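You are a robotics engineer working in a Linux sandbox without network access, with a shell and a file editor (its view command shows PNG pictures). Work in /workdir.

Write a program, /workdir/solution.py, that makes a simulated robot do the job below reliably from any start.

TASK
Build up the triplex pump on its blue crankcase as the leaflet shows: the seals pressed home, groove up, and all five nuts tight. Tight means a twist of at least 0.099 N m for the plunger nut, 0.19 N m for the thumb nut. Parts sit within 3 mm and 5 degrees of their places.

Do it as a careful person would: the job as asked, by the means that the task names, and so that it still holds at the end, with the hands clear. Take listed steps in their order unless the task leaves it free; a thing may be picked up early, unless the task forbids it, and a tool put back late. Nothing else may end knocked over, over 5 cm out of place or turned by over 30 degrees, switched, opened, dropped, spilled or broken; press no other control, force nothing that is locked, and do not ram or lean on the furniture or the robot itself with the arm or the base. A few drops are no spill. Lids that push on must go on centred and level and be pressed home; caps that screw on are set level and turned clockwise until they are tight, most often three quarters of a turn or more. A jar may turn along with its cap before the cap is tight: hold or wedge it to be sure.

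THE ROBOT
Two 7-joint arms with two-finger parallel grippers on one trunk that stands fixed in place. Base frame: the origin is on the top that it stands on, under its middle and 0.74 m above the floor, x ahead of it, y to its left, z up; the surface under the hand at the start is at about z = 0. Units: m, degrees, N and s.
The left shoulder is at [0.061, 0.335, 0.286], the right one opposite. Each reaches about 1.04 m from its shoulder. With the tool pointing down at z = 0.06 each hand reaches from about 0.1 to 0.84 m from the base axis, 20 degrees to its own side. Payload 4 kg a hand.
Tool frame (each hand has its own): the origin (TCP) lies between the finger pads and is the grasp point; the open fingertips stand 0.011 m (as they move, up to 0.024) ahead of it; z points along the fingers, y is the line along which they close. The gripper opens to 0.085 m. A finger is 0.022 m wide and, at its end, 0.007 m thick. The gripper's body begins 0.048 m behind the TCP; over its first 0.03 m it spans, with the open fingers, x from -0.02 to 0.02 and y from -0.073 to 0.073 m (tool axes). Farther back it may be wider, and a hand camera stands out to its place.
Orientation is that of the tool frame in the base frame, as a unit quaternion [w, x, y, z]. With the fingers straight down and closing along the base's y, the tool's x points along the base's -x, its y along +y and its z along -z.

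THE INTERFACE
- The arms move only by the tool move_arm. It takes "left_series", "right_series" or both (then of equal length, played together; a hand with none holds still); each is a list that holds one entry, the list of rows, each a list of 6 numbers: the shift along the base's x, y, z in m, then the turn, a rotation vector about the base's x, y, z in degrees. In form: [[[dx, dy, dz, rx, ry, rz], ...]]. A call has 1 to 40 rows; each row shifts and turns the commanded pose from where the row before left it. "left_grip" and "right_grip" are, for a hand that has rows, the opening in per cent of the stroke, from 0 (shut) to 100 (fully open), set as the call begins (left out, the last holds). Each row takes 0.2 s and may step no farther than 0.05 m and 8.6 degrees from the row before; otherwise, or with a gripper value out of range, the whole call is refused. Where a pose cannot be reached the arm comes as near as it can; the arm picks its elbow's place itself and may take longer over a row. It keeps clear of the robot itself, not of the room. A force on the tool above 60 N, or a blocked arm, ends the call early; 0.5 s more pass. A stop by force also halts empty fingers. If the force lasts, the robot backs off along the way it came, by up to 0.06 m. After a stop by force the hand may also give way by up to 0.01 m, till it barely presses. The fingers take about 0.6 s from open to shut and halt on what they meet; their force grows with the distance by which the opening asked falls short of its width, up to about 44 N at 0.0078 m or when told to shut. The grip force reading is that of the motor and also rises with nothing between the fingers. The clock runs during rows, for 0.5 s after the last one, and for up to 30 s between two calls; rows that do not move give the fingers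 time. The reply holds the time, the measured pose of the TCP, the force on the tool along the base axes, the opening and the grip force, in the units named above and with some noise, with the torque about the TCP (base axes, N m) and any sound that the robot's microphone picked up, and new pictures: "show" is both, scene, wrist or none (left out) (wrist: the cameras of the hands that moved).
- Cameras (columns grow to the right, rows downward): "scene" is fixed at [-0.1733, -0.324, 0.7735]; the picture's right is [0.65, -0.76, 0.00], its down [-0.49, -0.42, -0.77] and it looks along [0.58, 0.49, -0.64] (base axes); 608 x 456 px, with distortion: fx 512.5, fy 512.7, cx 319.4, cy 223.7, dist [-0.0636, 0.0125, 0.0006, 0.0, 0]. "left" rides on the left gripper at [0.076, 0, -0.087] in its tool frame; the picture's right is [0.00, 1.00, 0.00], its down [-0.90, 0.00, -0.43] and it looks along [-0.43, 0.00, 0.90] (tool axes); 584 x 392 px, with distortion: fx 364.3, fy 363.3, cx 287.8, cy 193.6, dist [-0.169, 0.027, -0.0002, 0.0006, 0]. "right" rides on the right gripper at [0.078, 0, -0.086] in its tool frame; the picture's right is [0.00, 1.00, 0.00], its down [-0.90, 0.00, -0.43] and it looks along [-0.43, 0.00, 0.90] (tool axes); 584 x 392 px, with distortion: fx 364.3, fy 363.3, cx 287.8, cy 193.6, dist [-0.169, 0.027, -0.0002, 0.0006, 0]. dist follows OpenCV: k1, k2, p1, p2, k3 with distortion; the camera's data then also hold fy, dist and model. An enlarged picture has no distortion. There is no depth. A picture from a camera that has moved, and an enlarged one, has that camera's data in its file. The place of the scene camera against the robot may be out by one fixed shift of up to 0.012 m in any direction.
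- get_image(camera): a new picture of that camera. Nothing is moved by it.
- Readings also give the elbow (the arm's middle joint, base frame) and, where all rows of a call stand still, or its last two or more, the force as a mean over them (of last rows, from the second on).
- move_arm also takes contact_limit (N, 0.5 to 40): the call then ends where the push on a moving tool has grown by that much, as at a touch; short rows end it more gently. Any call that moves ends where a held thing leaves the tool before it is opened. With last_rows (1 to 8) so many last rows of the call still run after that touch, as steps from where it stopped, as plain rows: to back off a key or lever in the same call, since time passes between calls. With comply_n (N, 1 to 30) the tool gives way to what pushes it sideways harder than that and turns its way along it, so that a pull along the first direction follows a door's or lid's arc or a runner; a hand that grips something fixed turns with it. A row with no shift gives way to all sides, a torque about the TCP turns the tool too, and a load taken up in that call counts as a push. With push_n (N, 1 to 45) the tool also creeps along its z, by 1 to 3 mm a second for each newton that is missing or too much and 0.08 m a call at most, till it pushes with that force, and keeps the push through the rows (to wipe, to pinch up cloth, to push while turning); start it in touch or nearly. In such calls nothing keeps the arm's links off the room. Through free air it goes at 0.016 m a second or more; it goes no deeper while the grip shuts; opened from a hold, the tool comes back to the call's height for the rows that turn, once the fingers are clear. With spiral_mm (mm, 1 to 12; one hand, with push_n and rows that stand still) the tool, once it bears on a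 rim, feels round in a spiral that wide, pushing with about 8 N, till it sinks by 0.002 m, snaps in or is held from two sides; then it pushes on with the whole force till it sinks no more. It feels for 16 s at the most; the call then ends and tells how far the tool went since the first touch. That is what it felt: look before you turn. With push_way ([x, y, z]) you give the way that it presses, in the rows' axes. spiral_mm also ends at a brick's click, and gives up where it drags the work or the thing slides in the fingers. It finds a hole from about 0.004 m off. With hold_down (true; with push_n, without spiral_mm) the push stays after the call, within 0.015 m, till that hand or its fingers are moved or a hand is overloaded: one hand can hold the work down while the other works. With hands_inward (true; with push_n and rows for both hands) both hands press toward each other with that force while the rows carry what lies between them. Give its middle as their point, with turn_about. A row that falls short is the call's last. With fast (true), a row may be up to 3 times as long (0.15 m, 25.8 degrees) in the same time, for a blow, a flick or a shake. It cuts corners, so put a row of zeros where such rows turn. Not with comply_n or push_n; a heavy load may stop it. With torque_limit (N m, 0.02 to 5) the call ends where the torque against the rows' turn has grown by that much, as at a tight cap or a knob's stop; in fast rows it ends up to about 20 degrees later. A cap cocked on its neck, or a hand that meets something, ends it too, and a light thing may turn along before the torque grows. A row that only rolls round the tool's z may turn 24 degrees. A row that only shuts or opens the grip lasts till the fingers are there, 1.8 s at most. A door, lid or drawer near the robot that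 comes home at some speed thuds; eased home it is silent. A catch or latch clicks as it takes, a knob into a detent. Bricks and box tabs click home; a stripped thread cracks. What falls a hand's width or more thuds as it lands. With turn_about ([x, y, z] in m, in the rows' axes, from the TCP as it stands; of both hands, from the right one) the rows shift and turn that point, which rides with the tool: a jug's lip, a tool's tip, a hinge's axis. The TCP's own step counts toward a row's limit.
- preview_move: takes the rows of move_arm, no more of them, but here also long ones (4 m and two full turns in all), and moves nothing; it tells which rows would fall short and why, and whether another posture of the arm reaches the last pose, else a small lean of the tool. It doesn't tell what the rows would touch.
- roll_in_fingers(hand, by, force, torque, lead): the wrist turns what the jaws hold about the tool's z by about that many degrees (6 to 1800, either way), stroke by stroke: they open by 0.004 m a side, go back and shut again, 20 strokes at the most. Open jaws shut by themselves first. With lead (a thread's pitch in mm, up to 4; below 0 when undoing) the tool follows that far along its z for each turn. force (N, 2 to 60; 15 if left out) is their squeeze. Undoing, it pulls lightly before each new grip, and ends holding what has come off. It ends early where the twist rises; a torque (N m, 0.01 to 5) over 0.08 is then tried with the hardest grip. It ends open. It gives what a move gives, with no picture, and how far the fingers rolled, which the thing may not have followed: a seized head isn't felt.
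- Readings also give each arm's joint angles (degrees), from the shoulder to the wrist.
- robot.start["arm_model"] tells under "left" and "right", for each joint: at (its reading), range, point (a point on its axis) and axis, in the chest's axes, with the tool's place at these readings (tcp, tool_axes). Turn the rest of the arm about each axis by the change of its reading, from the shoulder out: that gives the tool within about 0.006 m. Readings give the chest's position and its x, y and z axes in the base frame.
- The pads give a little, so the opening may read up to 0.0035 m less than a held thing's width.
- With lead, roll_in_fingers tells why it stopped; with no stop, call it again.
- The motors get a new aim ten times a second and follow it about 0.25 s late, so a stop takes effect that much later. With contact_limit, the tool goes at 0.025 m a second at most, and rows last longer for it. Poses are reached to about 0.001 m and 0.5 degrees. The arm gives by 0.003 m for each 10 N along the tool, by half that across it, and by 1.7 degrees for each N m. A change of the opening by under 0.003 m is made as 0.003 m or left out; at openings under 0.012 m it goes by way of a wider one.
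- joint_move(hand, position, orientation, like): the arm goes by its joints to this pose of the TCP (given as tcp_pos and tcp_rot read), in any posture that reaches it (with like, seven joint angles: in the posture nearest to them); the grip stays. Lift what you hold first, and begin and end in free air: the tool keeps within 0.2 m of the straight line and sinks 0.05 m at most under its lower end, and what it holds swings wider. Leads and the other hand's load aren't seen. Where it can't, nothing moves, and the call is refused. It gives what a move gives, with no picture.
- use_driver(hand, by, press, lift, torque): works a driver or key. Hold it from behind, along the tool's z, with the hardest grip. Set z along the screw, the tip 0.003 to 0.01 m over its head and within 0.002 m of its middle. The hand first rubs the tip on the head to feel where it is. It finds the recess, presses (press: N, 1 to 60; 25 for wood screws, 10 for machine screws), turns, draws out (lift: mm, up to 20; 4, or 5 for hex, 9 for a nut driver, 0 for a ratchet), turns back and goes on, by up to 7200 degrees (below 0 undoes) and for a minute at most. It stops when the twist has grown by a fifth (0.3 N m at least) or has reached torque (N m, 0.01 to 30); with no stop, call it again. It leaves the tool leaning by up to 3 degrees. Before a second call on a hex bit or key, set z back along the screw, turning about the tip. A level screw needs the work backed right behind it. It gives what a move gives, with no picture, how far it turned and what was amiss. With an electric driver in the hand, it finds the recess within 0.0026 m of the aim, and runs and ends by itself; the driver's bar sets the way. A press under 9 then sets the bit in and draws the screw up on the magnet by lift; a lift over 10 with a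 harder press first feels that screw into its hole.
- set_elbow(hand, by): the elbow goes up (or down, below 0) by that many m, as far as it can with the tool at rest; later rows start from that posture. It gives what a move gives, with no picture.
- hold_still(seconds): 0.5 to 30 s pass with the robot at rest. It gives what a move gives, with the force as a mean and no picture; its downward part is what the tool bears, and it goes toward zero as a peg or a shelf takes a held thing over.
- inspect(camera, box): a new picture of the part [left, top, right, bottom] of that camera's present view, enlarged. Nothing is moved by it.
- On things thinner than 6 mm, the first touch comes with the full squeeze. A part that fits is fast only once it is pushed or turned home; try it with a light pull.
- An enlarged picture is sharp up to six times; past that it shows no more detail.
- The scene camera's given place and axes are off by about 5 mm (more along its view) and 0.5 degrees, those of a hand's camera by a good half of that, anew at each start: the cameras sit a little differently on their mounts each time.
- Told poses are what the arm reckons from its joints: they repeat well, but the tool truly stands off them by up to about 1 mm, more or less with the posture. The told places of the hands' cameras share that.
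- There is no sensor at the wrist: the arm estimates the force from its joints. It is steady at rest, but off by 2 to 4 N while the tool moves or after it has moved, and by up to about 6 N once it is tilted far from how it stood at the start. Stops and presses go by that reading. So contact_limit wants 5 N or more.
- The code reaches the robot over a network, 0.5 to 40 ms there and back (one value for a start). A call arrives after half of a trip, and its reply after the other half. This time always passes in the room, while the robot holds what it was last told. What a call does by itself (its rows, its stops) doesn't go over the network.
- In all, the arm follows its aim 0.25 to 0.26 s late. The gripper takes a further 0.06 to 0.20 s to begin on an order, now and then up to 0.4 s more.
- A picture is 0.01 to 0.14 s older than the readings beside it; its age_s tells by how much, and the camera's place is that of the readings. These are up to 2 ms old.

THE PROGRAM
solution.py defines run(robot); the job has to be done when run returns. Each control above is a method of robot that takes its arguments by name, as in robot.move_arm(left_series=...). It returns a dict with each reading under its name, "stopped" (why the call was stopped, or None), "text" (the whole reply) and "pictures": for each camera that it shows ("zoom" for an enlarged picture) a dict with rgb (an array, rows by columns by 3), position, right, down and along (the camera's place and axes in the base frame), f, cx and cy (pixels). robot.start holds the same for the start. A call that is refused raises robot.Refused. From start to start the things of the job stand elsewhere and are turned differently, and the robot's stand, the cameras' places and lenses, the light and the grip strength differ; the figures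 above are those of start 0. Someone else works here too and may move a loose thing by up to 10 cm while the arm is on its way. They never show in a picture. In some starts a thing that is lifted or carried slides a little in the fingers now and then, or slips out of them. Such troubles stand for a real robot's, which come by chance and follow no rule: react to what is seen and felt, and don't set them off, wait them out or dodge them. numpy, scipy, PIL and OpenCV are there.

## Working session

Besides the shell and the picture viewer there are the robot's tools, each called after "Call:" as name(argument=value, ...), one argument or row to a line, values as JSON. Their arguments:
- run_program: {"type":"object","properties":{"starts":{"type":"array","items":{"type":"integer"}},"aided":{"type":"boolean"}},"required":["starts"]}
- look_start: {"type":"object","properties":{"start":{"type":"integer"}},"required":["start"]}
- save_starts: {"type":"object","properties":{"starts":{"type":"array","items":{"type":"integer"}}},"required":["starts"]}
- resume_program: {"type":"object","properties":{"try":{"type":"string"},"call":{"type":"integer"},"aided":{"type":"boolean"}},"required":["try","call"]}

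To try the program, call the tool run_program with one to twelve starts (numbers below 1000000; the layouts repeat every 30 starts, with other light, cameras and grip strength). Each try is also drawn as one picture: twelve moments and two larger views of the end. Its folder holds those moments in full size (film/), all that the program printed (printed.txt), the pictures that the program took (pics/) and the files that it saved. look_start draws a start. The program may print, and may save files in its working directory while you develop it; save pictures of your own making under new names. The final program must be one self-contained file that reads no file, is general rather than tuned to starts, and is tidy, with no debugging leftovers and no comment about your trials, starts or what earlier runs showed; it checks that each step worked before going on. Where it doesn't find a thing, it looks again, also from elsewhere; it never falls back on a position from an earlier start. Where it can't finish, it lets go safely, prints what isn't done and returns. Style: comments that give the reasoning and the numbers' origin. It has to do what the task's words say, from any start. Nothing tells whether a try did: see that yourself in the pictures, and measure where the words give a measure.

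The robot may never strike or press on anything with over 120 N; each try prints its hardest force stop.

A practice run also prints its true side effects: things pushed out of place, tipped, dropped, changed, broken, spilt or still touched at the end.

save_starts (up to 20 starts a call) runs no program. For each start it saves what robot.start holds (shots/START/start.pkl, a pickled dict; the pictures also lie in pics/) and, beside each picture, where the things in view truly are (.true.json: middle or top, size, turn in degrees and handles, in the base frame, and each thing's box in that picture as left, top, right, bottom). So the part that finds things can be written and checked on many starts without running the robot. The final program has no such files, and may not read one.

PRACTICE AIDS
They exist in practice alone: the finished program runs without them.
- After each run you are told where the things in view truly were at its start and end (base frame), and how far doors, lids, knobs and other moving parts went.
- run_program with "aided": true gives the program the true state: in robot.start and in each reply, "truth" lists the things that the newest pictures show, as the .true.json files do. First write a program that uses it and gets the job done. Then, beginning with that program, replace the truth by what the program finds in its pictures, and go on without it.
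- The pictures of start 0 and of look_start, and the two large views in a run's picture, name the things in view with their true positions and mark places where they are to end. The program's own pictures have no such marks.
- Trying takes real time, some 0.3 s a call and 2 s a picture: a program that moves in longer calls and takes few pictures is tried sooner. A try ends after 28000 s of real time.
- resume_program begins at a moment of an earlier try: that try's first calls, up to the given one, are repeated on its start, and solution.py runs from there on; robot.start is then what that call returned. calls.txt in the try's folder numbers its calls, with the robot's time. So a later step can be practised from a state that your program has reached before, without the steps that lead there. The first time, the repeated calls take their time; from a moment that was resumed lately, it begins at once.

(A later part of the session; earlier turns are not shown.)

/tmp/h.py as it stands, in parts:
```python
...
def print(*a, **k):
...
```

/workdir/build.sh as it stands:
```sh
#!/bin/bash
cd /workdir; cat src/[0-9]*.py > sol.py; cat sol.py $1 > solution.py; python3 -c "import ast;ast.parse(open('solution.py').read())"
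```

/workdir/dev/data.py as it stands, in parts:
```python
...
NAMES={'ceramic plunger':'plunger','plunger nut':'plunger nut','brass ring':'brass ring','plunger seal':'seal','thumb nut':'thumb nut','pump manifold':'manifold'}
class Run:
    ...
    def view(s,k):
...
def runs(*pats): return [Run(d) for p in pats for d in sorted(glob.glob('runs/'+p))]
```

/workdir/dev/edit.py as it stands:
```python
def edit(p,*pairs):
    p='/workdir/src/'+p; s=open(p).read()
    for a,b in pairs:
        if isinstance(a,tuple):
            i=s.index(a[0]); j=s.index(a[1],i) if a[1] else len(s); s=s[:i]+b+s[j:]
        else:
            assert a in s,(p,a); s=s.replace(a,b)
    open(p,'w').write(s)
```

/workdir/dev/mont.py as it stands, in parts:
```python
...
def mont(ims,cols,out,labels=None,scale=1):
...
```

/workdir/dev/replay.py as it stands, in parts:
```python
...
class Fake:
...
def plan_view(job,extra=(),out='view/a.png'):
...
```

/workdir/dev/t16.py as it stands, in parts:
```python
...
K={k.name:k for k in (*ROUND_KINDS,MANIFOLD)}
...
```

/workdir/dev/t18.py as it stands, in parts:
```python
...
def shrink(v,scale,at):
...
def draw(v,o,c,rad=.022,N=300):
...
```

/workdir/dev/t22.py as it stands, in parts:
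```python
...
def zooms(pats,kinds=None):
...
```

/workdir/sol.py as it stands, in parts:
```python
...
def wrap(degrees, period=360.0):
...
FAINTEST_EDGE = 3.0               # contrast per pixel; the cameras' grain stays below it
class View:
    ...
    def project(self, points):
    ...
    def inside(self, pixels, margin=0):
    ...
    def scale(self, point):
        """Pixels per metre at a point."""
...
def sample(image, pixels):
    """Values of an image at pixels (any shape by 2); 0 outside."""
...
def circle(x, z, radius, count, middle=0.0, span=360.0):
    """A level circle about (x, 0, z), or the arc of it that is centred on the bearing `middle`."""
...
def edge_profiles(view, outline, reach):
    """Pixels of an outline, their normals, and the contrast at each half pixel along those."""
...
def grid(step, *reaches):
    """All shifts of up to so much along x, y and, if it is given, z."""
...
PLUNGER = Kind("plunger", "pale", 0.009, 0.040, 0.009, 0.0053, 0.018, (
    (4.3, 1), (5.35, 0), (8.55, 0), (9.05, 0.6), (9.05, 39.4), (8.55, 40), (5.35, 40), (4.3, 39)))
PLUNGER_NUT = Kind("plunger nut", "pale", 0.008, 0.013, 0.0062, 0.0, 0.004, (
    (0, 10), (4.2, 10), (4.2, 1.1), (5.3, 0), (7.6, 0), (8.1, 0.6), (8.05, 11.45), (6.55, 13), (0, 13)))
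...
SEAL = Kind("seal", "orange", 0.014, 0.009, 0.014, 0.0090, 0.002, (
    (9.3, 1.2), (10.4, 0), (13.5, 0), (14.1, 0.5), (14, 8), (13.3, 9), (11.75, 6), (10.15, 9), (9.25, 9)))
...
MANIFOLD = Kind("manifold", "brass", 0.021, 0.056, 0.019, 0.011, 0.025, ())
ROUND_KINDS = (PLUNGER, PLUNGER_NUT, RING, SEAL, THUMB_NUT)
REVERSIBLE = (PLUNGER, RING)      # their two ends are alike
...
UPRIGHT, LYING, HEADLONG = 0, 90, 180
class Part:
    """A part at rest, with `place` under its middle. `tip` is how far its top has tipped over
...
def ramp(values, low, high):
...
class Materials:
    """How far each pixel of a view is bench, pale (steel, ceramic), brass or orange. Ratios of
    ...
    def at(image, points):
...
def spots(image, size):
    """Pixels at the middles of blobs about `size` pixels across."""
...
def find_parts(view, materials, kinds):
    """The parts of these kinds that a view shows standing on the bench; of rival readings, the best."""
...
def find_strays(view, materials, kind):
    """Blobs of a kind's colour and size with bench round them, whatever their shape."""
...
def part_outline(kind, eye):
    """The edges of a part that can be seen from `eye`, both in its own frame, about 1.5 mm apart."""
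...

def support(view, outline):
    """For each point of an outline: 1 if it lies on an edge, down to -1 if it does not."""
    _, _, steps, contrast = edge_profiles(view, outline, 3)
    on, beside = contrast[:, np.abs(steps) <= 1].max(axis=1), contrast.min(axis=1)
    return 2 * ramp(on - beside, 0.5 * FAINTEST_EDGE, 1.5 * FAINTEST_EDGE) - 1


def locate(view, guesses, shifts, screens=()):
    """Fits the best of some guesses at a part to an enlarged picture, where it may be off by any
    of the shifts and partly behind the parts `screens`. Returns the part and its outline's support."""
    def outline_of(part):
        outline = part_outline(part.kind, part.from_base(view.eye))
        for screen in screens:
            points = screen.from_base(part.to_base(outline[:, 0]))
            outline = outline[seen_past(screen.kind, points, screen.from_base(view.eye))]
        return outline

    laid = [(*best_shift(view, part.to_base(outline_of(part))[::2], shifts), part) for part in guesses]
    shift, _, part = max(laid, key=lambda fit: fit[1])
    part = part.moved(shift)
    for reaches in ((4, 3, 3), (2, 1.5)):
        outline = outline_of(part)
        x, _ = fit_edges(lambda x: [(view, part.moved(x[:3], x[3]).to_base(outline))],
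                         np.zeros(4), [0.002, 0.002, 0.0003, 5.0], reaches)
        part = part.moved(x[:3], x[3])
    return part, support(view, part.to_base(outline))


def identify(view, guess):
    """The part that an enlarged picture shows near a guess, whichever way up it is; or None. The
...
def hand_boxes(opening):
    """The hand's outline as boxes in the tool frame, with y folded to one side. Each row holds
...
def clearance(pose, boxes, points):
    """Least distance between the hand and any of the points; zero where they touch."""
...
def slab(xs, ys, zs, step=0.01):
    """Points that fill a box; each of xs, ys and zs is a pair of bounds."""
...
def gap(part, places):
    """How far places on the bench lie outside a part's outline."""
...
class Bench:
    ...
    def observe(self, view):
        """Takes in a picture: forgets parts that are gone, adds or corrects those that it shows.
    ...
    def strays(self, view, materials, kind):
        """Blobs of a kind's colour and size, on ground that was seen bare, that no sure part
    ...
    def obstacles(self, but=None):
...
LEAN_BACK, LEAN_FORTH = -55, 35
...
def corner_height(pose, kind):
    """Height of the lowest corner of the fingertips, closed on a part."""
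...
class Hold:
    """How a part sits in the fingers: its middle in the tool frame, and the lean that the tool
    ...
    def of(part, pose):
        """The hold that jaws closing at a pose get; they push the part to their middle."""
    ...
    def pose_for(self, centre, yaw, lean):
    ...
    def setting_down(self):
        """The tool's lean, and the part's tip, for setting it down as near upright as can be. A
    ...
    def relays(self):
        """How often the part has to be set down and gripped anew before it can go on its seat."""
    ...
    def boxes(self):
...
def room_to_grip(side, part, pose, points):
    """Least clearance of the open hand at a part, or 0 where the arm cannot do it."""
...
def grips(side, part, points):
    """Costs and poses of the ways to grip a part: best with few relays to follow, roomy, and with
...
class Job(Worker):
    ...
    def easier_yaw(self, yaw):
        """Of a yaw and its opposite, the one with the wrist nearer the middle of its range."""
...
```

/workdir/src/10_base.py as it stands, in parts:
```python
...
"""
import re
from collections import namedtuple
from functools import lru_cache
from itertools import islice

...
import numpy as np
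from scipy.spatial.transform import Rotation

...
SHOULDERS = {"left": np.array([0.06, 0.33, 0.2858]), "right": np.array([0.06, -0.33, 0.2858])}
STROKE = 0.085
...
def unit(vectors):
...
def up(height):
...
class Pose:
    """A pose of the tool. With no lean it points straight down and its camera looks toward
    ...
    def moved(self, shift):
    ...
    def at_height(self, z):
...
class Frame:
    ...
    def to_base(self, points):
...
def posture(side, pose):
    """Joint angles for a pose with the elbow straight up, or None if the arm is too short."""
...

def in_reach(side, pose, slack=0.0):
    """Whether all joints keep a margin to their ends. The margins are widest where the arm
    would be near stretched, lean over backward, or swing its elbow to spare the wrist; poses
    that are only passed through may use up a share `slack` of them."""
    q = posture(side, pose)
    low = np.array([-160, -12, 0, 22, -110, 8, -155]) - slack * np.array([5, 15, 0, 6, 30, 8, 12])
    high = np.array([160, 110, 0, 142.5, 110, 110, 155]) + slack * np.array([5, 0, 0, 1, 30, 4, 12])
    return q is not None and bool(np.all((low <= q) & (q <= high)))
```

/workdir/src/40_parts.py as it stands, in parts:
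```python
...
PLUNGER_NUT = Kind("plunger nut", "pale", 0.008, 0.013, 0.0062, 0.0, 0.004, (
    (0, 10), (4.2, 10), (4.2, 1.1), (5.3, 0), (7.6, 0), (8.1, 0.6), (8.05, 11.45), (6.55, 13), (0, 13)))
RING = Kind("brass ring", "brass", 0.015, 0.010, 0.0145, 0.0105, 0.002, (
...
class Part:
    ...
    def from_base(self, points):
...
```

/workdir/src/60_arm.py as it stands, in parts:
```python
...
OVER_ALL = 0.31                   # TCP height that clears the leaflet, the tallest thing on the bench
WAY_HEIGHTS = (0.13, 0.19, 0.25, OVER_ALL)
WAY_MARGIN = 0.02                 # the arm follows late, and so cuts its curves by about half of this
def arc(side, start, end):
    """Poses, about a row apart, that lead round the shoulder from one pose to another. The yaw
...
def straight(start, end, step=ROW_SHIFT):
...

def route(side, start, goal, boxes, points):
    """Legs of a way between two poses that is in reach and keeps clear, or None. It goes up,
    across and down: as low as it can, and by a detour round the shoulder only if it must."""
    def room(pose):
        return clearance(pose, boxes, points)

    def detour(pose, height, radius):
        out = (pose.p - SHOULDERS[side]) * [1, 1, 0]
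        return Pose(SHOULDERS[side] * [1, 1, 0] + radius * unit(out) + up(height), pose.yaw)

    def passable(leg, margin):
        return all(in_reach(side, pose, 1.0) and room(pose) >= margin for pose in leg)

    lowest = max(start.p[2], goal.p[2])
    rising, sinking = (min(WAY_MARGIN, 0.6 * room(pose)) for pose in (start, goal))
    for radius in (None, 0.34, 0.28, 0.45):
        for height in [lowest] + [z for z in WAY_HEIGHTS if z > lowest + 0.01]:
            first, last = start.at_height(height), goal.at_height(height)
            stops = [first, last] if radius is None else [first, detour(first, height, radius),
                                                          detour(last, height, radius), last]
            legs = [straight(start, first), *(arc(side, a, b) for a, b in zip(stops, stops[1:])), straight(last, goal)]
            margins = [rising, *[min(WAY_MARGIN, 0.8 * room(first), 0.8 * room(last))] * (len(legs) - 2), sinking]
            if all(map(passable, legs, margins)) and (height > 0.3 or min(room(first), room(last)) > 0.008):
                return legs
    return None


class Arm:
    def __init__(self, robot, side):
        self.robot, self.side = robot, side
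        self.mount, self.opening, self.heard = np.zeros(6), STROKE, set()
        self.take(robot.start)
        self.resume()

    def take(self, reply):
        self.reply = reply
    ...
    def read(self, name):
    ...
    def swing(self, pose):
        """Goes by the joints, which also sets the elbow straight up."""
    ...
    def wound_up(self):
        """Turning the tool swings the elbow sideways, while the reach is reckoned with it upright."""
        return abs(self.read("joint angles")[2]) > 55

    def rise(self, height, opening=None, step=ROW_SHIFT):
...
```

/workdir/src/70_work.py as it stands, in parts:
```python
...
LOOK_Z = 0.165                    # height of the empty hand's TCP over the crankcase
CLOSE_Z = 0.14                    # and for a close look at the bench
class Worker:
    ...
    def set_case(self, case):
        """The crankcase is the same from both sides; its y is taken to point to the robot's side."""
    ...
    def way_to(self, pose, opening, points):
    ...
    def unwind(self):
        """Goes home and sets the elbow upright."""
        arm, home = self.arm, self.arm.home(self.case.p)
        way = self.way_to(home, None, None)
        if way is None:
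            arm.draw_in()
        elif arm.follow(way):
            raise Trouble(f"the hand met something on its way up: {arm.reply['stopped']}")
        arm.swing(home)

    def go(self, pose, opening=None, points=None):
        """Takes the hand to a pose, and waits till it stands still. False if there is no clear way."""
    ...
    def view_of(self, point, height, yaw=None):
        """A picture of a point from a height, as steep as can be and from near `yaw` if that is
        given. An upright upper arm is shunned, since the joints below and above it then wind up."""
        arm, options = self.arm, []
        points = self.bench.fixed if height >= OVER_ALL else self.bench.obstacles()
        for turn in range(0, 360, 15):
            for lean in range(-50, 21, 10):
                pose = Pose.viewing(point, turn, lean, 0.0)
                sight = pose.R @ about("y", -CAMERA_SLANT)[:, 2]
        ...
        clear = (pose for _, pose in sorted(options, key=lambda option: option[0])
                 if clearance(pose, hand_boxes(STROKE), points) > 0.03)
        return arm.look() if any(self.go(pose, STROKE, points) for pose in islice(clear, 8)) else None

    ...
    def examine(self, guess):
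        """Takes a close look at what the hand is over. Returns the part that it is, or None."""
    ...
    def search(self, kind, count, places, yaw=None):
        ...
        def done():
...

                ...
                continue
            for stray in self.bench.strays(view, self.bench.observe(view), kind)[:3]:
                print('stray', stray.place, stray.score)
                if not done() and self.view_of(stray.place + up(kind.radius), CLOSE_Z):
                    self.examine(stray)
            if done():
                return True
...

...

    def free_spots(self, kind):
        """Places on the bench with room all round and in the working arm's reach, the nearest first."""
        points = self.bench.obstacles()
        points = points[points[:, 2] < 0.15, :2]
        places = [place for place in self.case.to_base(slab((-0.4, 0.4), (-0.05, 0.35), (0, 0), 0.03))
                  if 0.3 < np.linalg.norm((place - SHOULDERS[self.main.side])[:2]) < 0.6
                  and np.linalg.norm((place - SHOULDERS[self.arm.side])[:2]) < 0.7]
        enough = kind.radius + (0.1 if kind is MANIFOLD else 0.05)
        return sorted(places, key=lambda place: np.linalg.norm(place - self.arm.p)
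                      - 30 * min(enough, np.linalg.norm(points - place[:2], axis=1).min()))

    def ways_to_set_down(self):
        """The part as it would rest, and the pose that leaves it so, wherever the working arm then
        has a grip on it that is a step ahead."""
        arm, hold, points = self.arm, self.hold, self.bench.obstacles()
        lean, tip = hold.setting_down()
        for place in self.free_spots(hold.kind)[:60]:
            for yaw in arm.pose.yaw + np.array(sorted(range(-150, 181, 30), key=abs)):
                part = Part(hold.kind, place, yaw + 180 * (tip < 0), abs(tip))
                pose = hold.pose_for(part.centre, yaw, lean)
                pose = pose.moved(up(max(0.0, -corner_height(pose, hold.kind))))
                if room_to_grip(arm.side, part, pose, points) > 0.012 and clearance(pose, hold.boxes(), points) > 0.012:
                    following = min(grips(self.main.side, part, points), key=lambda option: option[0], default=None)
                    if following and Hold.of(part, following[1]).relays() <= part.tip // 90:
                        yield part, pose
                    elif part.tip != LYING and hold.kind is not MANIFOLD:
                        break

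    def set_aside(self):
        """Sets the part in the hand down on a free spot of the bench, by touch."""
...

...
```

```bash
cd /workdir && cat dev/t17.py dev/t16.py | cut -c1-200; cat > dev/t25.py <<'EOF'
# fallen parts in wide views
from t18 import *
ims=[];lab=[]
for r in runs('013_*'):
    for k,(i,c,p,f) in enumerate(r.pics):
        if c=='zoom':continue
        T=[t for t in r.log[i][2].get('truth',[]) if t['name'] in NAMES and t['tilt']>45 and t['centre'][2]<.025]
        if not T: continue
        v=r.view(k)
        if v.tcp[2]<.25: continue
        M=Materials(v);P=None
        for t in T:
            c0=np.array(t['centre']);kind=K[NAMES[t['name']]]
            if not v.inside(v.project(c0),15) or sample(v.hidden.astype(np.float32),v.project(c0)[None])[0]>0: continue
            P=P or find_parts(v,M,(*ROUND_KINDS,MANIFOLD))
            a=[(p.kind.name,round(p.score,2)) for p in P if np.linalg.norm((p.place-c0)[:2])<.02]
            b=[round(s.score,2) for s in find_strays(v,M,kind) if np.linalg.norm((s.place-c0)[:2])<.015]
            d=np.linalg.norm(c0-v.eye)
            if kind is PLUNGER_NUT or max(b,default=0)<.6: ims.append(draw(v,np.zeros((0,2,3)),c0,.03,120));lab.append(f"{r.d[14:]}#{i} {t['tilt']} {max(b,default=0)}")
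            print(r.d[14:],i,kind.name,t['tilt'],f'{d:.2f}',a,b)
mont(ims,10,'view/a.png',lab)
EOF
python3 dev/t25.py | sort -k3,5 | cut -c1-110
```

```text
# (r,z) edge-energy maps per kind
from t16 import *
TOP={'plunger':[(.009,.0395),(.0055,.04)],'plunger nut':[(.0066,.013)],'brass ring':[(.0146,.010),(.0109,.010)],'seal':[(.014,.009),(.0092,.009),(.010,.009)],'thumb nut':[(.0123,.014),(.0046,.014)]}
FL={'thumb nut':[(.008,.014),(.0053,.014)]}
acc={}
for r,v,kind,t,held in hovers(['012_start*']):
    if kind is MANIFOLD or held or t['centre'][2]>.03: continue
    fl=t['tilt']>90 and kind.name in FL
    c=np.array(t['centre'])*[1,1,0]
    o=np.vstack([circle(0,z,rr,60) for rr,z in (FL if fl else TOP)[kind.name]])
    s,_=best_shift(v,o+c,grid(.003,.0002,(1,0,0),(0,1,0)))
    x,sh=fit_edges(lambda x:[(v,o+c+[x[0],x[1],0])],s[:2],[.003,.003],(3,2,1.5));c=c+[*x,0]
    rs=np.arange(.003,kind.radius+.002,.0001);zs=np.r_[np.arange(-.002,.016,.0001)] if kind is not PLUNGER else np.r_[np.arange(-.002,.004,.0001),np.arange(.032,.042,.0001)]
    b=bearing(v.eye-c);maps=[]
    for mid in (b,b+180):
        a=np.radians(mid+np.linspace(-85,85,50))
        def P(dr,da=0): return v.project(c+np.stack(np.broadcast_arrays((rs[None,:,None]+dr)*np.cos(a+da),(rs[None,:,None]+dr)*np.sin(a+da),zs[:,None,None]),-1))
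        p=P(0);n=unit(P(0,.01)-p)[...,::-1]*[-1,1]
        maps.append(np.tanh(np.linalg.norm(sample(v.soft,p+n)-sample(v.soft,p-n),axis=-1)/15).mean(-1))
    acc.setdefault((kind.name,fl),[]).append((rs,zs,np.array(maps)));
    print(kind.name,(x*1000).round(1),round(sh,2),end='; ')
from scipy.ndimage import maximum_filter
print()
for k,L in acc.items():
    rs,zs,_=L[0];M=np.mean([m for _,_,m in L],0)
    for nm,m in (('near',M[0]),('far',M[1]),('both',M.mean(0))):
        I,J=np.nonzero((m>=maximum_filter(m,(9,5)))&(m>.33));o=np.argsort(-m[I,J])[:9]
        print(k,len(L),nm,*[f"({rs[J[q]]*1000:.1f},{zs[I[q]]*1000:.1f}):{m[I[q],J[q]]:.2f}" for q in o])
# radial/height edge maps of each kind, from hover zooms (part standing on the bench)
from data import *
import sol
K={k.name:k for k in (*ROUND_KINDS,MANIFOLD)}
def hovers(pats):
    for r in runs(*pats):
        for k,(i,c,p,f) in enumerate(r.pics):
            if c!='zoom':continue
            v=r.view(k)
            aim=v.on_plane([v.size/2],.01)[0]
            T=[t for t in r.log[i][2].get('truth',[]) if t['name'] in NAMES and np.linalg.norm(np.array(t['centre'])-v.tcp)<.11 and np.hypot(*(np.array(t['centre'])-v.tcp)[:2])<.035]
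            if not T:continue
            t=min(T,key=lambda t:np.linalg.norm(v.project(np.array(t['centre']))-v.size/2))
            held=np.linalg.norm(np.array(t['centre'])-v.tcp)<.035
            yield r,v,K[NAMES[t['name']]],t,held
if __name__=='__main__':
    ims=[];lab=[];n={}
    for r,v,kind,t,held in hovers(['012_start[014]']):
        key=(kind.name,held,t['tilt']>90)
        if (not held and t['centre'][2]>.03) or n.get(key,0)>=1 or kind is MANIFOLD:continue
        n[key]=n.get(key,0)+1;c=v.project(np.array(t['centre'])).astype(int);s=int(v.scale(np.array(t['centre']))*.021)
        im=cv2.getRectSubPix(v.rgb,(2*s,2*s),tuple(map(float,c)));ims.append((key,cv2.resize(im,(300,300),interpolation=cv2.INTER_CUBIC)))
    ims.sort(key=lambda x:x[0]);mont([i for k,i in ims],5,'view/a.png',[str(k) for k,i in ims])
2 69 brass ring 180 0.47 [('brass ring', 0.89)] [0.54]
2 79 brass ring 180 0.43 [('brass ring', 0.54)] [0.07]
0 211 brass ring 90 0.41 [] [0.91]
0 228 brass ring 90 0.42 [] [0.91]
4 212 brass ring 90 0.41 [] [0.91]
4 224 brass ring 90 0.42 [] [0.91]
8 261 brass ring 90 0.42 [] [0.91]
8 276 brass ring 90 0.40 [] [0.91]
0 267 plunger 90 0.41 [] [0.77]
4 269 plunger 90 0.42 [] [0.91]
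4 283 plunger 90 0.43 [] [0.91]
8 321 plunger 90 0.43 [] [0.91]
0 103 plunger nut 180 0.41 [('plunger nut', 0.94)] [0.91]
0 121 plunger nut 180 0.41 [('plunger nut', 0.94)] [0.91]
0 131 plunger nut 180 0.42 [('plunger nut', 0.9)] [0.91]
0 162 plunger nut 180 0.44 [('plunger nut', 0.87)] [0.91]
0 182 plunger nut 180 0.44 [('plunger nut', 0.87)] [0.91]
0 211 plunger nut 180 0.43 [('plunger nut', 0.9)] [0.91]
0 228 plunger nut 180 0.44 [('plunger nut', 0.92)] [0.91]
8 133 plunger nut 180 0.42 [('plunger nut', 0.91)] [0.91]
8 149 plunger nut 180 0.42 [('plunger nut', 0.85)] [0.91]
8 110 plunger nut 90 0.43 [('plunger nut', 0.83)] [0.91]
8 120 plunger nut 90 0.40 [('plunger nut', 0.87)] [0.91]
0 44 seal 90 0.41 [] [0.91]
4 45 seal 90 0.42 [] [0.91]
4 57 seal 90 0.42 [] [0.91]
8 54 seal 90 0.42 [] [0.91]
4 159 thumb nut 180 0.42 [('thumb nut', 0.57)] [0.89]
0 162 thumb nut 90 0.41 [] [0.91]
4 136 thumb nut 90 0.42 [] [0.91]
8 192 thumb nut 90 0.42 [] [0.91]
8 207 thumb nut 90 0.40 [] [0.91]
```

View /workdir/view/a.png

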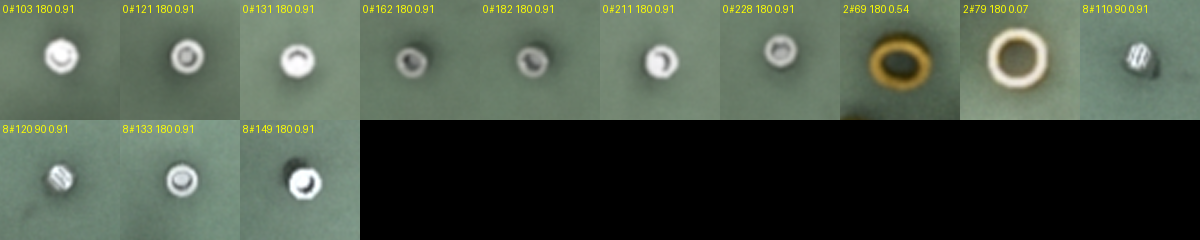

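```bash
cd /workdir && python3 - <<'EOF'
import sys;sys.path[:0]=['dev']
from edit import edit
edit('10_base.py',
("import re\n","import re\n"),
("from functools import lru_cache\n","from contextlib import suppress\nfrom functools import lru_cache\n"),
("from scipy.spatial.transform","from scipy.spatial import cKDTree\nfrom scipy.spatial.transform"),
(("def in_reach",None),'''def in_reach(side, pose, slack=0.0):
    """Whether all joints keep a margin to their ends. The margins are widest where the arm
    would be near stretched, lean over backward, swing its elbow to spare the wrist, or have the
    wrist so straight that it flips; poses that are only passed through may use up a share
    `slack` of them."""
    q = posture(side, pose)
    low = np.array([-160, -12, 0, 22, -110, 28, -155]) - slack * np.array([5, 15, 0, 6, 30, 6, 12])
    high = np.array([160, 110, 0, 142.5, 110, 110, 155]) + slack * np.array([5, 0, 0, 1, 30, 4, 12])
    return q is not None and bool(np.all((low <= q) & (q <= high)))
'''))
edit('60_arm.py',
(("def route(","class Arm"),'''def route(side, start, goal, boxes, points):
    """Legs of a way between two poses that is in reach and keeps clear, or None. It goes up,
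    across and down: as low as it can, and by a detour round the shoulder, with the tool upright,
    only if it must."""
    def room(pose):
        return clearance(pose, boxes, points)

    def detour(pose, radius):
        out = (pose.p - SHOULDERS[side]) * [1, 1, 0]
        return Pose(pose.p - out + radius * unit(out), pose.yaw)

    def passable(leg, margin):
        return all(in_reach(side, pose, 1.0) and room(pose) >= margin for pose in leg)

    rising, sinking = (min(WAY_MARGIN, 0.6 * room(pose)) for pose in (start, goal))
    for radius in (None, 0.34, 0.45, 0.28, 0.56):
        for height in WAY_HEIGHTS:
            first, last = (pose.at_height(max(height, pose.p[2])) for pose in (start, goal))
            stops = [first, last] if radius is None else [first, detour(first, radius), detour(last, radius), last]
            legs = [straight(start, first), *(arc(side, a, b) for a, b in zip(stops, stops[1:])), straight(last, goal)]
            across = min(WAY_MARGIN, 0.8 * room(first), 0.8 * room(last))
            if across > 0.006 and all(map(passable, legs, [rising, *[across] * (len(legs) - 2), sinking])):
                return legs
    return None


'''),
('''        """Turning the tool swings the elbow sideways, while the reach is reckoned with it upright."""
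        return abs(self.read("joint angles")[2]) > 55
''','''        """Turning the tool swings the elbow sideways and may flip the wrist, while the reach is
        reckoned with the elbow upright and the wrist bent down."""
        angles = self.read("joint angles")
        return abs(angles[2]) > 55 or angles[5] < 0
'''))
edit('70_work.py',
('''        arm.swing(home)

''','''        with suppress(Trouble):                   # a wound-up arm still works, with less reach
            arm.swing(home)

'''),
('''        points = self.bench.fixed if height >= OVER_ALL else self.bench.obstacles()
''','''        points = self.bench.obstacles()
'''),
("hand_boxes(STROKE), points) > 0.03)","hand_boxes(STROKE), points) > 0.022)"),
('''            for stray in self.bench.strays(view, self.bench.observe(view), kind)[:3]:
                print('stray', stray.place, stray.score)
                if not done() and self.view_of(stray.place + up(kind.radius), CLOSE_Z):
                    self.examine(stray)
''','''            strays = self.bench.strays(view, self.bench.observe(view), kind)
            for stray in [stray for stray in strays if gap(stray, place) < 0.2][:3]:
                if not done() and self.view_of(stray.place + up(kind.radius), CLOSE_Z):
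                    print('stray', stray.place, stray.score)
                    self.examine(stray)
'''),
(("    def free_spots","    def set_aside"),'''    def free_spots(self, kind):
        """Places on the bench in the reach of both arms concerned: near and roomy ones first."""
        points, places = self.bench.obstacles(), self.case.to_base(slab((-0.6, 0.6), (-0.3, 0.33), (0, 0), 0.03))
        main, other = (np.linalg.norm((places - SHOULDERS[arm.side])[:, :2], axis=1) for arm in (self.main, self.arm))
        room = cKDTree(points[points[:, 2] < 0.15, :2]).query(places[:, :2])[0] - (0.09 if kind is MANIFOLD else kind.radius)
        cost = np.linalg.norm(places - self.arm.p, axis=1) - 8 * np.minimum(room, 0.05)
        return [places[k] for k in np.argsort(cost) if 0.28 < main[k] < 0.67 and other[k] < 0.7 and room[k] > 0.015]

    def ways_to_set_down(self):
        """The part as it would rest, and the pose that leaves it so, wherever the main arm then
        has a grip on it that is a step ahead."""
        arm, hold, points = self.arm, self.hold, self.bench.obstacles()
        lean, tip = hold.setting_down()
        for place in self.free_spots(hold.kind):
            for yaw in arm.pose.yaw + np.array(sorted(range(-160, 181, 20), key=abs)):
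                part = Part(hold.kind, place, yaw + 180 * (tip < 0), abs(tip))
                pose = hold.pose_for(part.centre, yaw, lean)
                pose = pose.moved(up(max(0.0, -corner_height(pose, hold.kind))))
                if room_to_grip(arm.side, part, pose, points) > 0.012 and clearance(pose, hold.boxes(), points) > 0.012:
                    following = min(grips(self.main.side, part, points), key=lambda option: option[0], default=None)
                    if following and Hold.of(part, following[1]).relays() <= part.tip // 90:
                        yield part, pose
                        break
                    if part.tip != LYING and hold.kind is not MANIFOLD:
                        break

'''))
EOF
./build.sh; cat > dev/t23.py <<'EOF'
from replay import *
import io,contextlib
def surveyed(name):
    """A job with the bench as the logged run's pictures show it."""
    r=Run(name);f=Fake(r,0);job=Job(f);job.set_case(r.case)
    job.along,job.across=(job.easier_yaw(job.case.yaw+t) for t in (0,90))
    for k,(i,c,p,fn) in enumerate(r.pics):
        if c=='zoom':break
        v=r.view(k)
        if k>5 and v.tcp[2]<.25: break
        if k!=5: job.bench.observe(v)
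    job.arm.pose=Pose(job.case.p+up(LOOK_Z),job.along);job.arm.p=job.arm.pose.p
    return job,r
if __name__=='__main__':
  for name in sys.argv[1:]:
    job,r=surveyed(name);arm=job.arm;P=job.bench.obstacles();out=[];t0=time.time();spots=[]
    for kind,lean in ((SEAL,0),(SEAL,20),(MANIFOLD,16),(SEAL,LEAN_BACK+90),(SEAL,LEAN_BACK),(SEAL,125),(SEAL,-145),(PLUNGER_NUT,125),(PLUNGER_NUT,-145),(SEAL,90),(SEAL,-90),(SEAL,180),(PLUNGER,74)):
        job.hold=Hold(kind,[0,0,.02],lean);t=time.time()
        for n,(part,pose) in enumerate(islice(job.ways_to_set_down(),20)):
            if job.way_to(pose.moved(up(.04)),None,None): out.append(f"{n}/{time.time()-t:.0f}s");spots.append(part.place);break
        else: out.append(f'NONE({kind.name},{lean},{time.time()-t:.0f}s)')
    print(name,*out)
  plan_view(job,[spots,job.free_spots(SEAL)][::-1])
EOF
python3 dev/t23.py 013_start0 013_start4 013_start8 011_start{3,5,6,7,9,10,12,16} 013_start2
```

```text
013_start0 0/0s 0/1s 0/0s 0/1s 0/0s 0/0s 0/0s 0/0s 0/0s 0/0s 0/0s 0/0s 0/0s
013_start4 0/0s 0/0s 0/0s 0/0s 0/0s 0/0s 0/0s 0/0s 0/0s 0/0s 0/0s 0/0s 0/0s
013_start8 0/0s 0/0s 0/0s 0/0s 0/0s 0/0s 0/0s 0/0s 0/0s 0/0s 0/0s 0/0s 0/0s
011_start3 0/0s 0/0s 0/0s 0/0s 0/0s 0/0s NONE(seal,-145,2s) 0/0s NONE(plunger nut,-145,2s) 0/0s 0/0s 0/0s 0/0s
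011_start5 0/0s 0/0s 0/0s 0/0s 0/0s 0/0s 0/0s 0/0s 0/0s 0/0s 0/0s 0/0s 0/0s
011_start6 0/0s 0/0s 0/0s 0/0s 0/0s 0/0s 1/0s 0/0s 1/0s 0/0s 0/0s 0/0s 0/0s
011_start7 0/0s 0/0s 0/0s 0/0s 0/0s 0/0s 0/0s 0/0s 0/0s 0/0s 0/0s 0/0s 0/0s
011_start9 0/0s 0/1s 0/0s 0/1s 0/0s 0/0s 0/0s 0/0s 0/0s 0/0s 0/0s 0/0s 0/0s
011_start10 0/0s 0/0s 0/0s 0/0s 0/0s 0/0s 0/0s 0/0s 0/0s 0/0s 0/0s 0/0s 0/0s
011_start12 0/0s 0/0s 0/0s 0/0s 0/0s 0/0s 0/0s 0/0s 0/0s 0/0s 0/0s 0/0s 0/0s
011_start16 0/0s 0/1s 0/0s 0/1s 0/0s 0/0s 0/0s 0/0s 0/0s 0/0s 0/0s 0/0s 0/0s
013_start2 0/0s 0/0s 0/0s 0/0s 0/0s 0/0s 0/1s 0/0s 0/1s 0/0s 0/0s 0/0s 0/0s
```

```bash
cd /workdir && python3 - <<'EOF'
import sys;sys.path[:0]=['dev']
from edit import edit
edit('70_work.py',
(("    def ways_to_set_down","    def set_aside"),'''    def ways_to_set_down(self):
        """The part as it would rest, and the pose that leaves it so: first wherever the main arm
        then has a grip on it that is a step ahead, and last where it has none."""
        arm, hold, points, poorer = self.arm, self.hold, self.bench.obstacles(), []
        lean, tip = hold.setting_down()
        for place in self.free_spots(hold.kind):
            for yaw in arm.pose.yaw + np.array(sorted(range(-160, 181, 20), key=abs)):
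                part = Part(hold.kind, place, yaw + 180 * (tip < 0), abs(tip))
                pose = hold.pose_for(part.centre, yaw, lean)
                pose = pose.moved(up(max(0.0, -corner_height(pose, hold.kind))))
                if room_to_grip(arm.side, part, pose, points) > 0.012 and clearance(pose, hold.boxes(), points) > 0.012:
                    relays = min((Hold.of(part, grip).relays() for _, grip in grips(self.main.side, part, points)), default=9)
                    if relays <= part.tip // 90:
                        yield part, pose
                        break
                    poorer.append((relays, part, pose))
                    if part.tip != LYING and hold.kind is not MANIFOLD:
                        break
        yield from (way[1:] for way in sorted(poorer, key=lambda way: way[0]))

'''))
EOF
./build.sh; python3 dev/t23.py 011_start3; python3 dev/t22.py 'plunger nut'
```

```text
011_start3 0/0s 0/0s 0/0s 0/0s 0/0s 0/0s 1/2s 0/0s 0/2s 0/0s 0/0s 0/0s 0/0s
```

View /workdir/view/a.png

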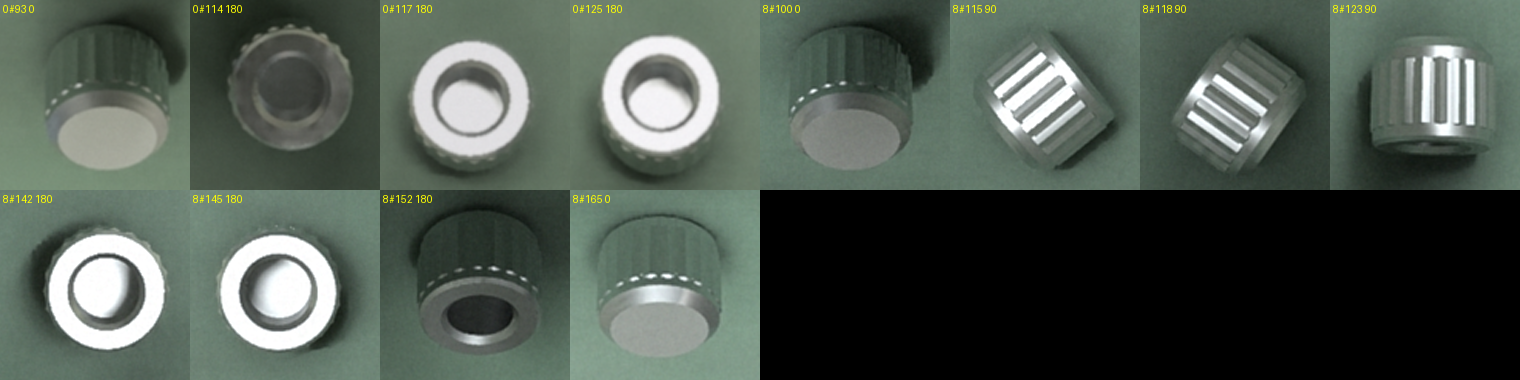

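```bash
cd /workdir && python3 - <<'EOF'
import sys;sys.path[:0]=['dev']
from edit import edit
edit('40_parts.py',
("(0, 10), (4.2, 10), (4.2, 1.1), (5.3, 0), (7.6, 0), (8.1, 0.6), (8.05, 11.45), (6.55, 13), (0, 13)))",
 "(0, 10), (4.2, 10), (4.2, 1.1), (5.3, 0), (7.3, 0), (7.8, 0.6), (8.1, 2), (8.1, 10.3), (7.8, 11.5), (6.55, 13), (0, 13)))"))
EOF
./build.sh; cat > dev/t26.py <<'EOF'
from t22 import *
ims=[];lab=[];kind=PLUNGER_NUT;L=[]
for r,v,kind,t in zooms(['013_start[048]','013_start2','012_start[01]'],['plunger nut']):
    c=np.array(t['centre'])*[1,1,0];v=shrink(v,4900,c)
    gs=[Part(kind,c,t['yaw']+s,90) for s in (90,-90)] if t['tilt']==90 else [Part(kind,c,0,t['tilt'])]
    F=[locate(v,[g],grid(.0005,.003,.003)) for g in gs]
    if t['tilt']==90: print([f'{wrap(p.yaw):.0f}:{s.sum():.0f}/{len(s)}' for p,s in F])
    p,s=max(F,key=lambda f:f[1].sum());L.append((v,p))
    if t['tilt']==90 or len(L)%3==0:
        ims.append(draw(v,p.to_base(part_outline(kind,p.from_base(v.eye))),p.centre,.012,330));lab.append(f"{r.d[9:]}#{v.call} {s.sum():.0f}/{len(s)}")
mont(ims,4,'view/a.png',lab)
EOF
python3 dev/t26.py
```

```text
['-21:95/147', '162:39/128']
['-21:102/128', '159:65/146']
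['-21:103/150', '162:40/124']
```

View /workdir/view/a.png

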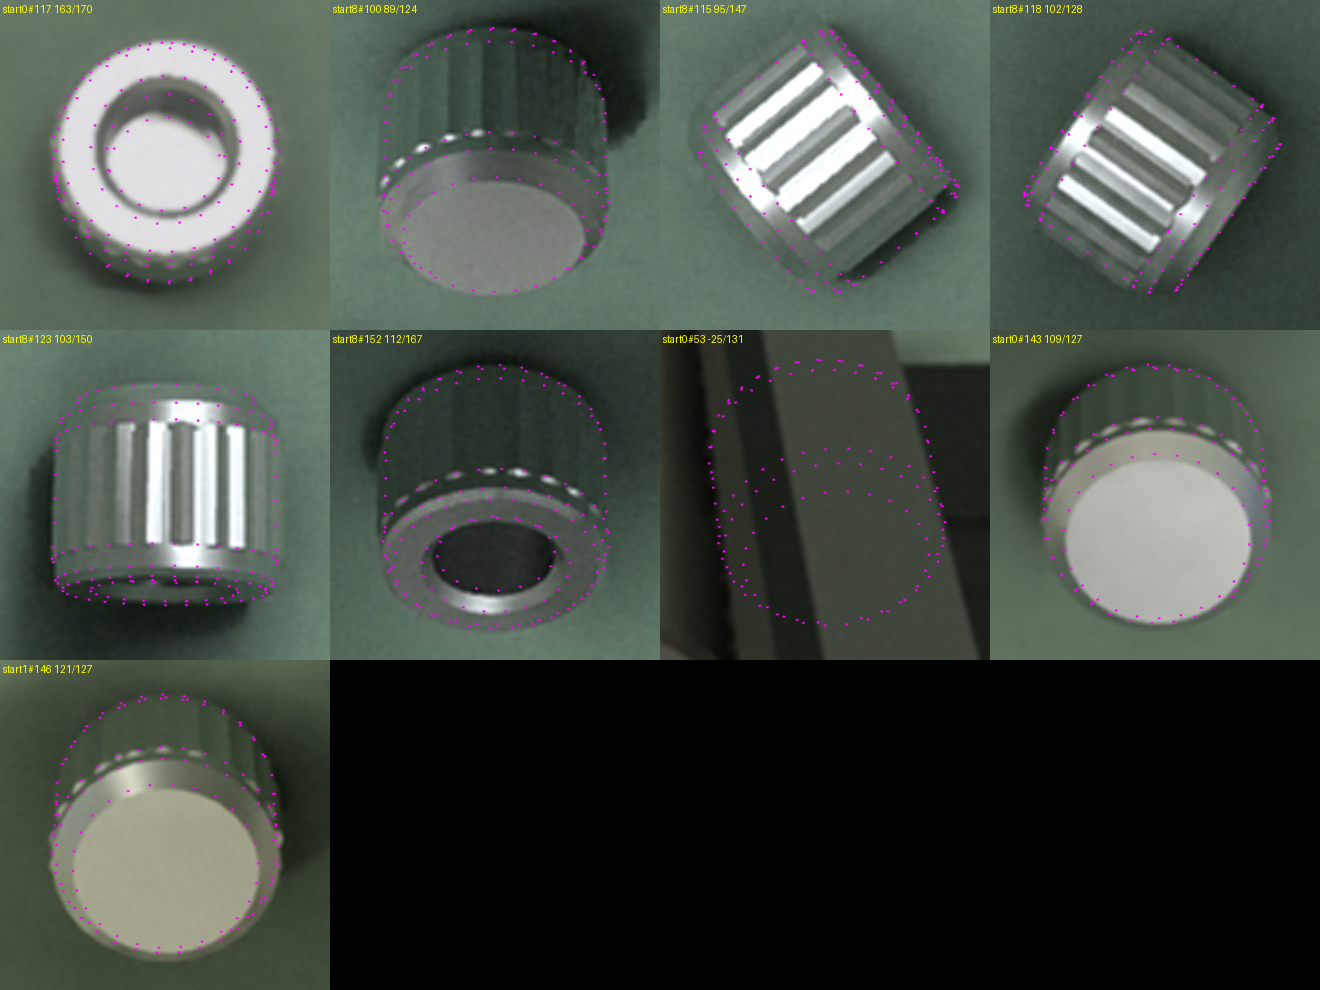

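```bash
cd /workdir && python3 - <<'EOF'
import sys;sys.path[:0]=['dev']
from edit import edit
edit('45_shape.py',
(("def support(","def locate("),'''def support(view, outline):
    """For each point of an outline: 1 if it lies on an edge that runs its way, down to -1 if it does not."""
    pixels, normals, steps, contrast = edge_profiles(view, outline, 3)
    along = normals[:, ::-1] * [1, -1]
    crossing = np.linalg.norm(sample(view.soft, pixels + along) - sample(view.soft, pixels - along), axis=-1) / 2
    on, beside = contrast[:, np.abs(steps) <= 1].max(axis=1), contrast.min(axis=1)
    return 2 * ramp(on - np.maximum(beside, 2 * crossing - FAINTEST_EDGE), 0.5 * FAINTEST_EDGE, 1.5 * FAINTEST_EDGE) - 1


'''))
EOF
./build.sh; cat > dev/t27.py <<'EOF'
# identify on all close-ups
from t22 import *
import sol,re,io,contextlib
rng=np.random.default_rng(0);res={}
def ident(v,g):
    b=io.StringIO()
    with contextlib.redirect_stdout(b): p=identify(v,g)
    return p,b.getvalue().split(g.kind.name)[1].strip()
for r,v,kind,t in zooms(sys.argv[1].split(','),sys.argv[2:]):
    c=np.array(t['centre'])*[1,1,0]
    if np.linalg.norm(np.array(t['centre'])-v.tcp)<.04 or (kind is not MANIFOLD and np.hypot(*(c-v.tcp)[:2])>.03 and v.tcp[2]<.12):continue
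    v=shrink(v,4900,c);g=Part(kind,c+np.r_[rng.normal(0,.002,2),0],t['yaw'] if kind is MANIFOLD else 0)
    p,txt=ident(v,g);tilt=0 if kind in REVERSIBLE and t['tilt']>135 else 90*round(t['tilt']/90)
    ok=p is not None and p.tip==tilt and np.linalg.norm(p.place-c)<.003
    slant=np.degrees(np.arccos(unit(v.eye-c)[2]))
    res.setdefault((kind.name,tilt),[]).append((ok,f"{r.d[5:8]}_{r.d[14:]}#{v.call} s{slant:.0f} y{t['yaw']} {txt} {'' if p is None else ((p.place-c)*1000).round(1)[:2]}",txt))
for k,L in sorted(res.items()):
    S=[sorted(((int(a),int(a)/int(b)) for a,b in re.findall(r':(-?\d+)/(\d+)',l[2])),reverse=True)+[(0,0)] for l in L]
    print(k,sum(l[0] for l in L),'of',len(L),'least share',round(min(s[0][1] for s in S),2),'least lead',min(s[0][0]-s[1][0] for s in S))
    for l,s in zip(L,S):
        if not l[0] or s[0][1]<.5 or s[0][0]-s[1][0]<12: print('   ',l[0],l[1])
EOF
time python3 dev/t27.py '013_*,012_*'
```

```text
('brass ring', 0) 25 of 25 least share 0.89 least lead 261
('brass ring', 90) 7 of 9 least share 0.03 least lead 190
    False 013_0#215 s5 y120.0 0/-0:-184/258 90/35:6/206 
    False 013_0#225 s6 y120.0 0/-0:-176/258 90/33:54/206 [ 2.9 -1.8]
('manifold', 0) 2 of 3 least share -0.61 least lead -146
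    False 013_4#234 s70 y-49.0 0/-50:-146/240 
('plunger', 0) 23 of 23 least share 0.67 least lead 194
('plunger', 90) 8 of 8 least share 0.43 least lead 148
    True 013_4#279 s5 y131.0 0/0:-91/181 90/37:57/134 [1.1 1.3]
('plunger nut', 0) 17 of 17 least share 0.36 least lead 20
    True 013_4#104 s49 y173.0 0/0:45/125 90/118:-24/168 180/-1:13/167 90/-67:1/131 [0.5 0.6]
    True 013_8#100 s48 y-137.0 0/0:61/124 90/156:22/131 180/-0:28/167 90/-36:2/168 [ 1.1 -0.9]
    True 012_1#102 s26 y-75.0 0/0:58/126 90/49:-17/123 180/-0:5/168 90/-24:-30/123 [-0.9 -0.8]
('plunger nut', 90) 1 of 3 least share 0.23 least lead 5
    True 013_8#115 s6 y-111.0 0/-0:37/114 90/169:-9/123 180/0:42/163 90/-21:57/147 [1.3 1.1]
    False 013_8#118 s5 y-111.0 0/-0:24/114 90/34:-62/145 180/0:13/163 90/-21:29/127 
    False 013_8#123 s9 y-111.0 0/-0:43/121 90/49:-18/146 180/0:-15/169 90/-131:-18/122 [-0.3  1.5]
('plunger nut', 180) 6 of 6 least share 0.5 least lead 54
    True 013_8#152 s48 y-97.0 0/-0:29/124 90/136:4/167 180/-1:83/167 90/-35:13/125 [-0.1 -0.9]
('seal', 0) 24 of 24 least share 0.85 least lead 2
    True 013_0#73 s5 y49.0 0/-1:246/291 90/119:-145/224 180/1:244/244 90/-72:-87/230 [1.9 0.4]
    True 013_4#77 s5 y76.0 0/-0:250/292 90/83:-122/228 180/1:243/243 90/-108:-113/229 [2.1 0.7]
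('seal', 90) 8 of 9 least share 0.44 least lead 4
    True 013_0#48 s4 y119.0 0/-0:-226/291 90/27:139/229 180/0:-195/243 90/-152:149/224 [1.8 0.3]
    False 013_4#52 s5 y0.0 0/0:-229/293 90/88:97/223 180/0:-200/243 90/-92:101/228 [3.6 0. ]
    True 013_8#50 s5 y-162.0 0/0:-228/291 90/108:143/235 180/0:-184/243 90/-72:153/230 [ 0.8 -1. ]
('thumb nut', 0) 13 of 13 least share 0.77 least lead 56
('thumb nut', 90) 6 of 8 least share 0.25 least lead 4
    True 013_0#157 s5 y-120.0 0/-0:-48/164 90/13:-122/193 180/0:-48/220 90/-32:70/170 [2.4 1. ]
    False 013_0#160 s16 y-120.0 0/-0:-65/167 90/148:43/171 180/0:-60/223 90/-32:39/195 [ 3.9 -3.2]
    False 013_4#129 s6 y-10.0 0/-0:-46/166 90/82:36/171 180/0:-35/221 90/-99:86/195 [ 4.  -0.1]
('thumb nut', 180) 8 of 8 least share 0.7 least lead 16
real	1m7.557s
user	1m1.041s
sys	0m9.185s
```

```bash
cd /workdir && cat > dev/t28.py <<'EOF'
from t22 import *
import io,contextlib
ims=[];lab=[]
for a in sys.argv[1:]:
    n,c=a.split('#');r=Run(n.replace('_','_start'));v=r.at(int(c))
    T=[t for t in r.log[int(c)][2]['truth'] if t['name'] in NAMES];t=min(T,key=lambda t:np.linalg.norm(v.project(np.array(t['centre']))-v.size/2))
    kind=K[NAMES[t['name']]];c0=np.array(t['centre'])*[1,1,0];v=shrink(v,4900,c0)
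    gs=[Part(kind,c0,t['yaw']+s,90) for s in (90,-90)] if t['tilt']==90 else [Part(kind,c0,0,t['tilt'])]
    F=[locate(v,[g],grid(.0005,.008,.008)) for g in gs];p,s=max(F,key=lambda f:f[1].sum())
    o=p.to_base(part_outline(kind,p.from_base(v.eye)))
    im=draw(v,o[s>0],p.centre,kind.radius*1.6,300)
    k=300/(2*v.scale(p.centre)*kind.radius*1.6)
    for q in (v.project(o[s<=0][:,0])-v.project(p.centre))*k+150: cv2.circle(im,(int(q[0]),int(q[1])),1,(0,255,255),-1)
    ims.append(im);lab.append(f"{a} {[f'{s.sum():.0f}/{len(s)}' for p,s in F]} {((p.place-c0)*1000).round(1)[:2]}")
mont(ims,4,'view/a.png',lab)
EOF
python3 dev/t28.py 013_0#215 013_0#225 013_4#52 013_0#160 013_4#129 013_4#279 013_8#118 013_8#123
```

```text
Traceback (most recent call last):
  File "/workdir/dev/t28.py", line 11, in <module>
    im=draw(v,o[s>0],p.centre,kind.radius*1.6,300)
              ~^^^^^
IndexError: boolean index did not match indexed array along axis 0; size of axis is 127 but size of corresponding boolean axis is 128
```

View /workdir/view/a.png

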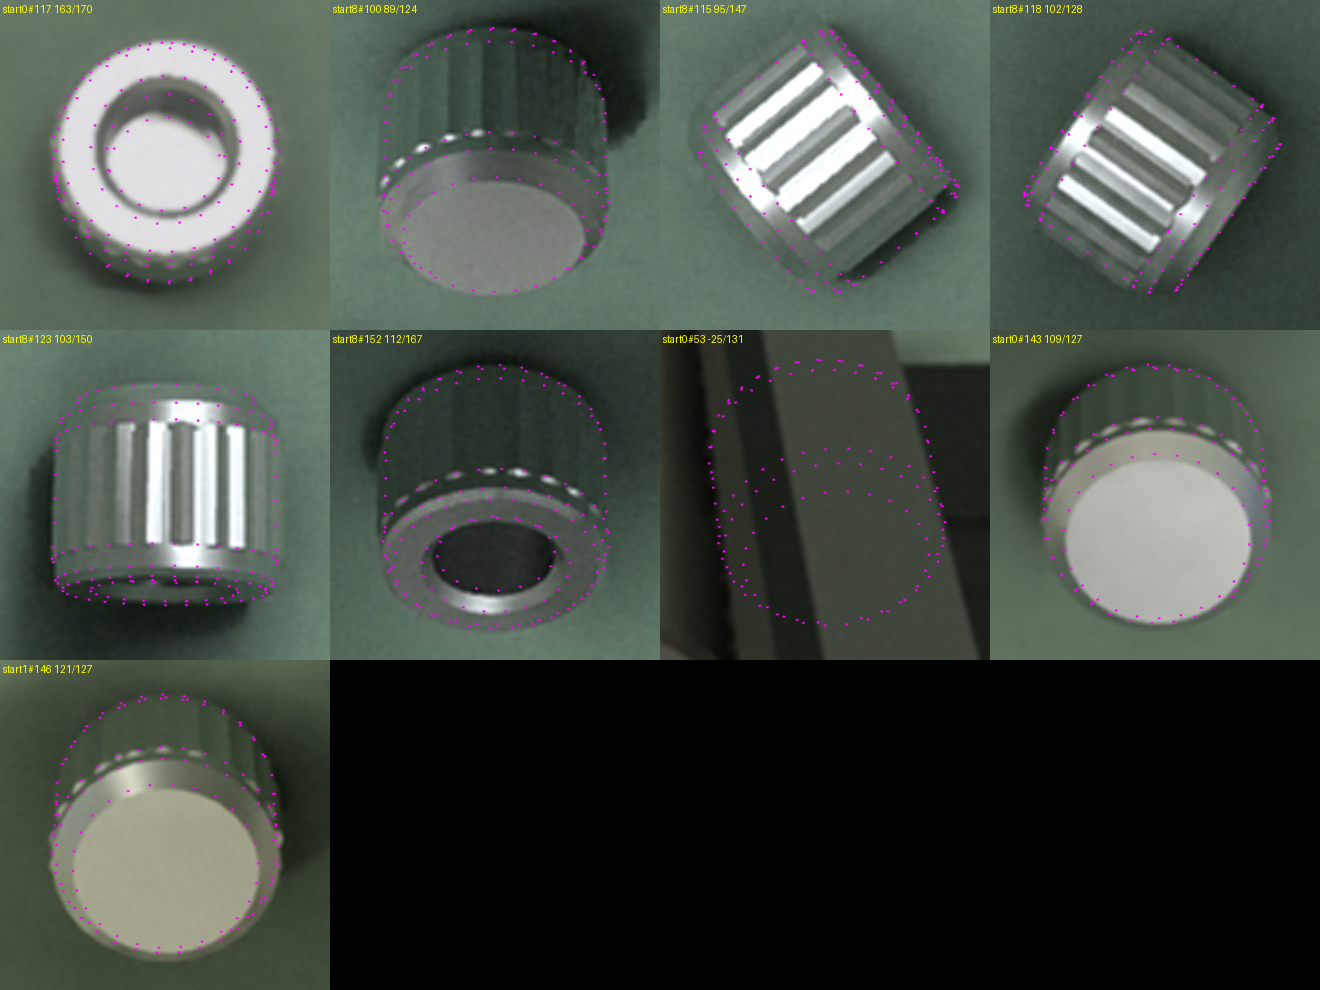

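```bash
cd /workdir && sed -i 's/^    im=draw(v,o\[s>0\]/    s=support(v,o);im=draw(v,o[s>0]/' dev/t28.py && python3 dev/t28.py 013_0#215 013_0#225 013_4#52 013_0#160 013_4#129 013_4#279 013_8#118 013_8#123 && echo ok
```

```text
ok
```

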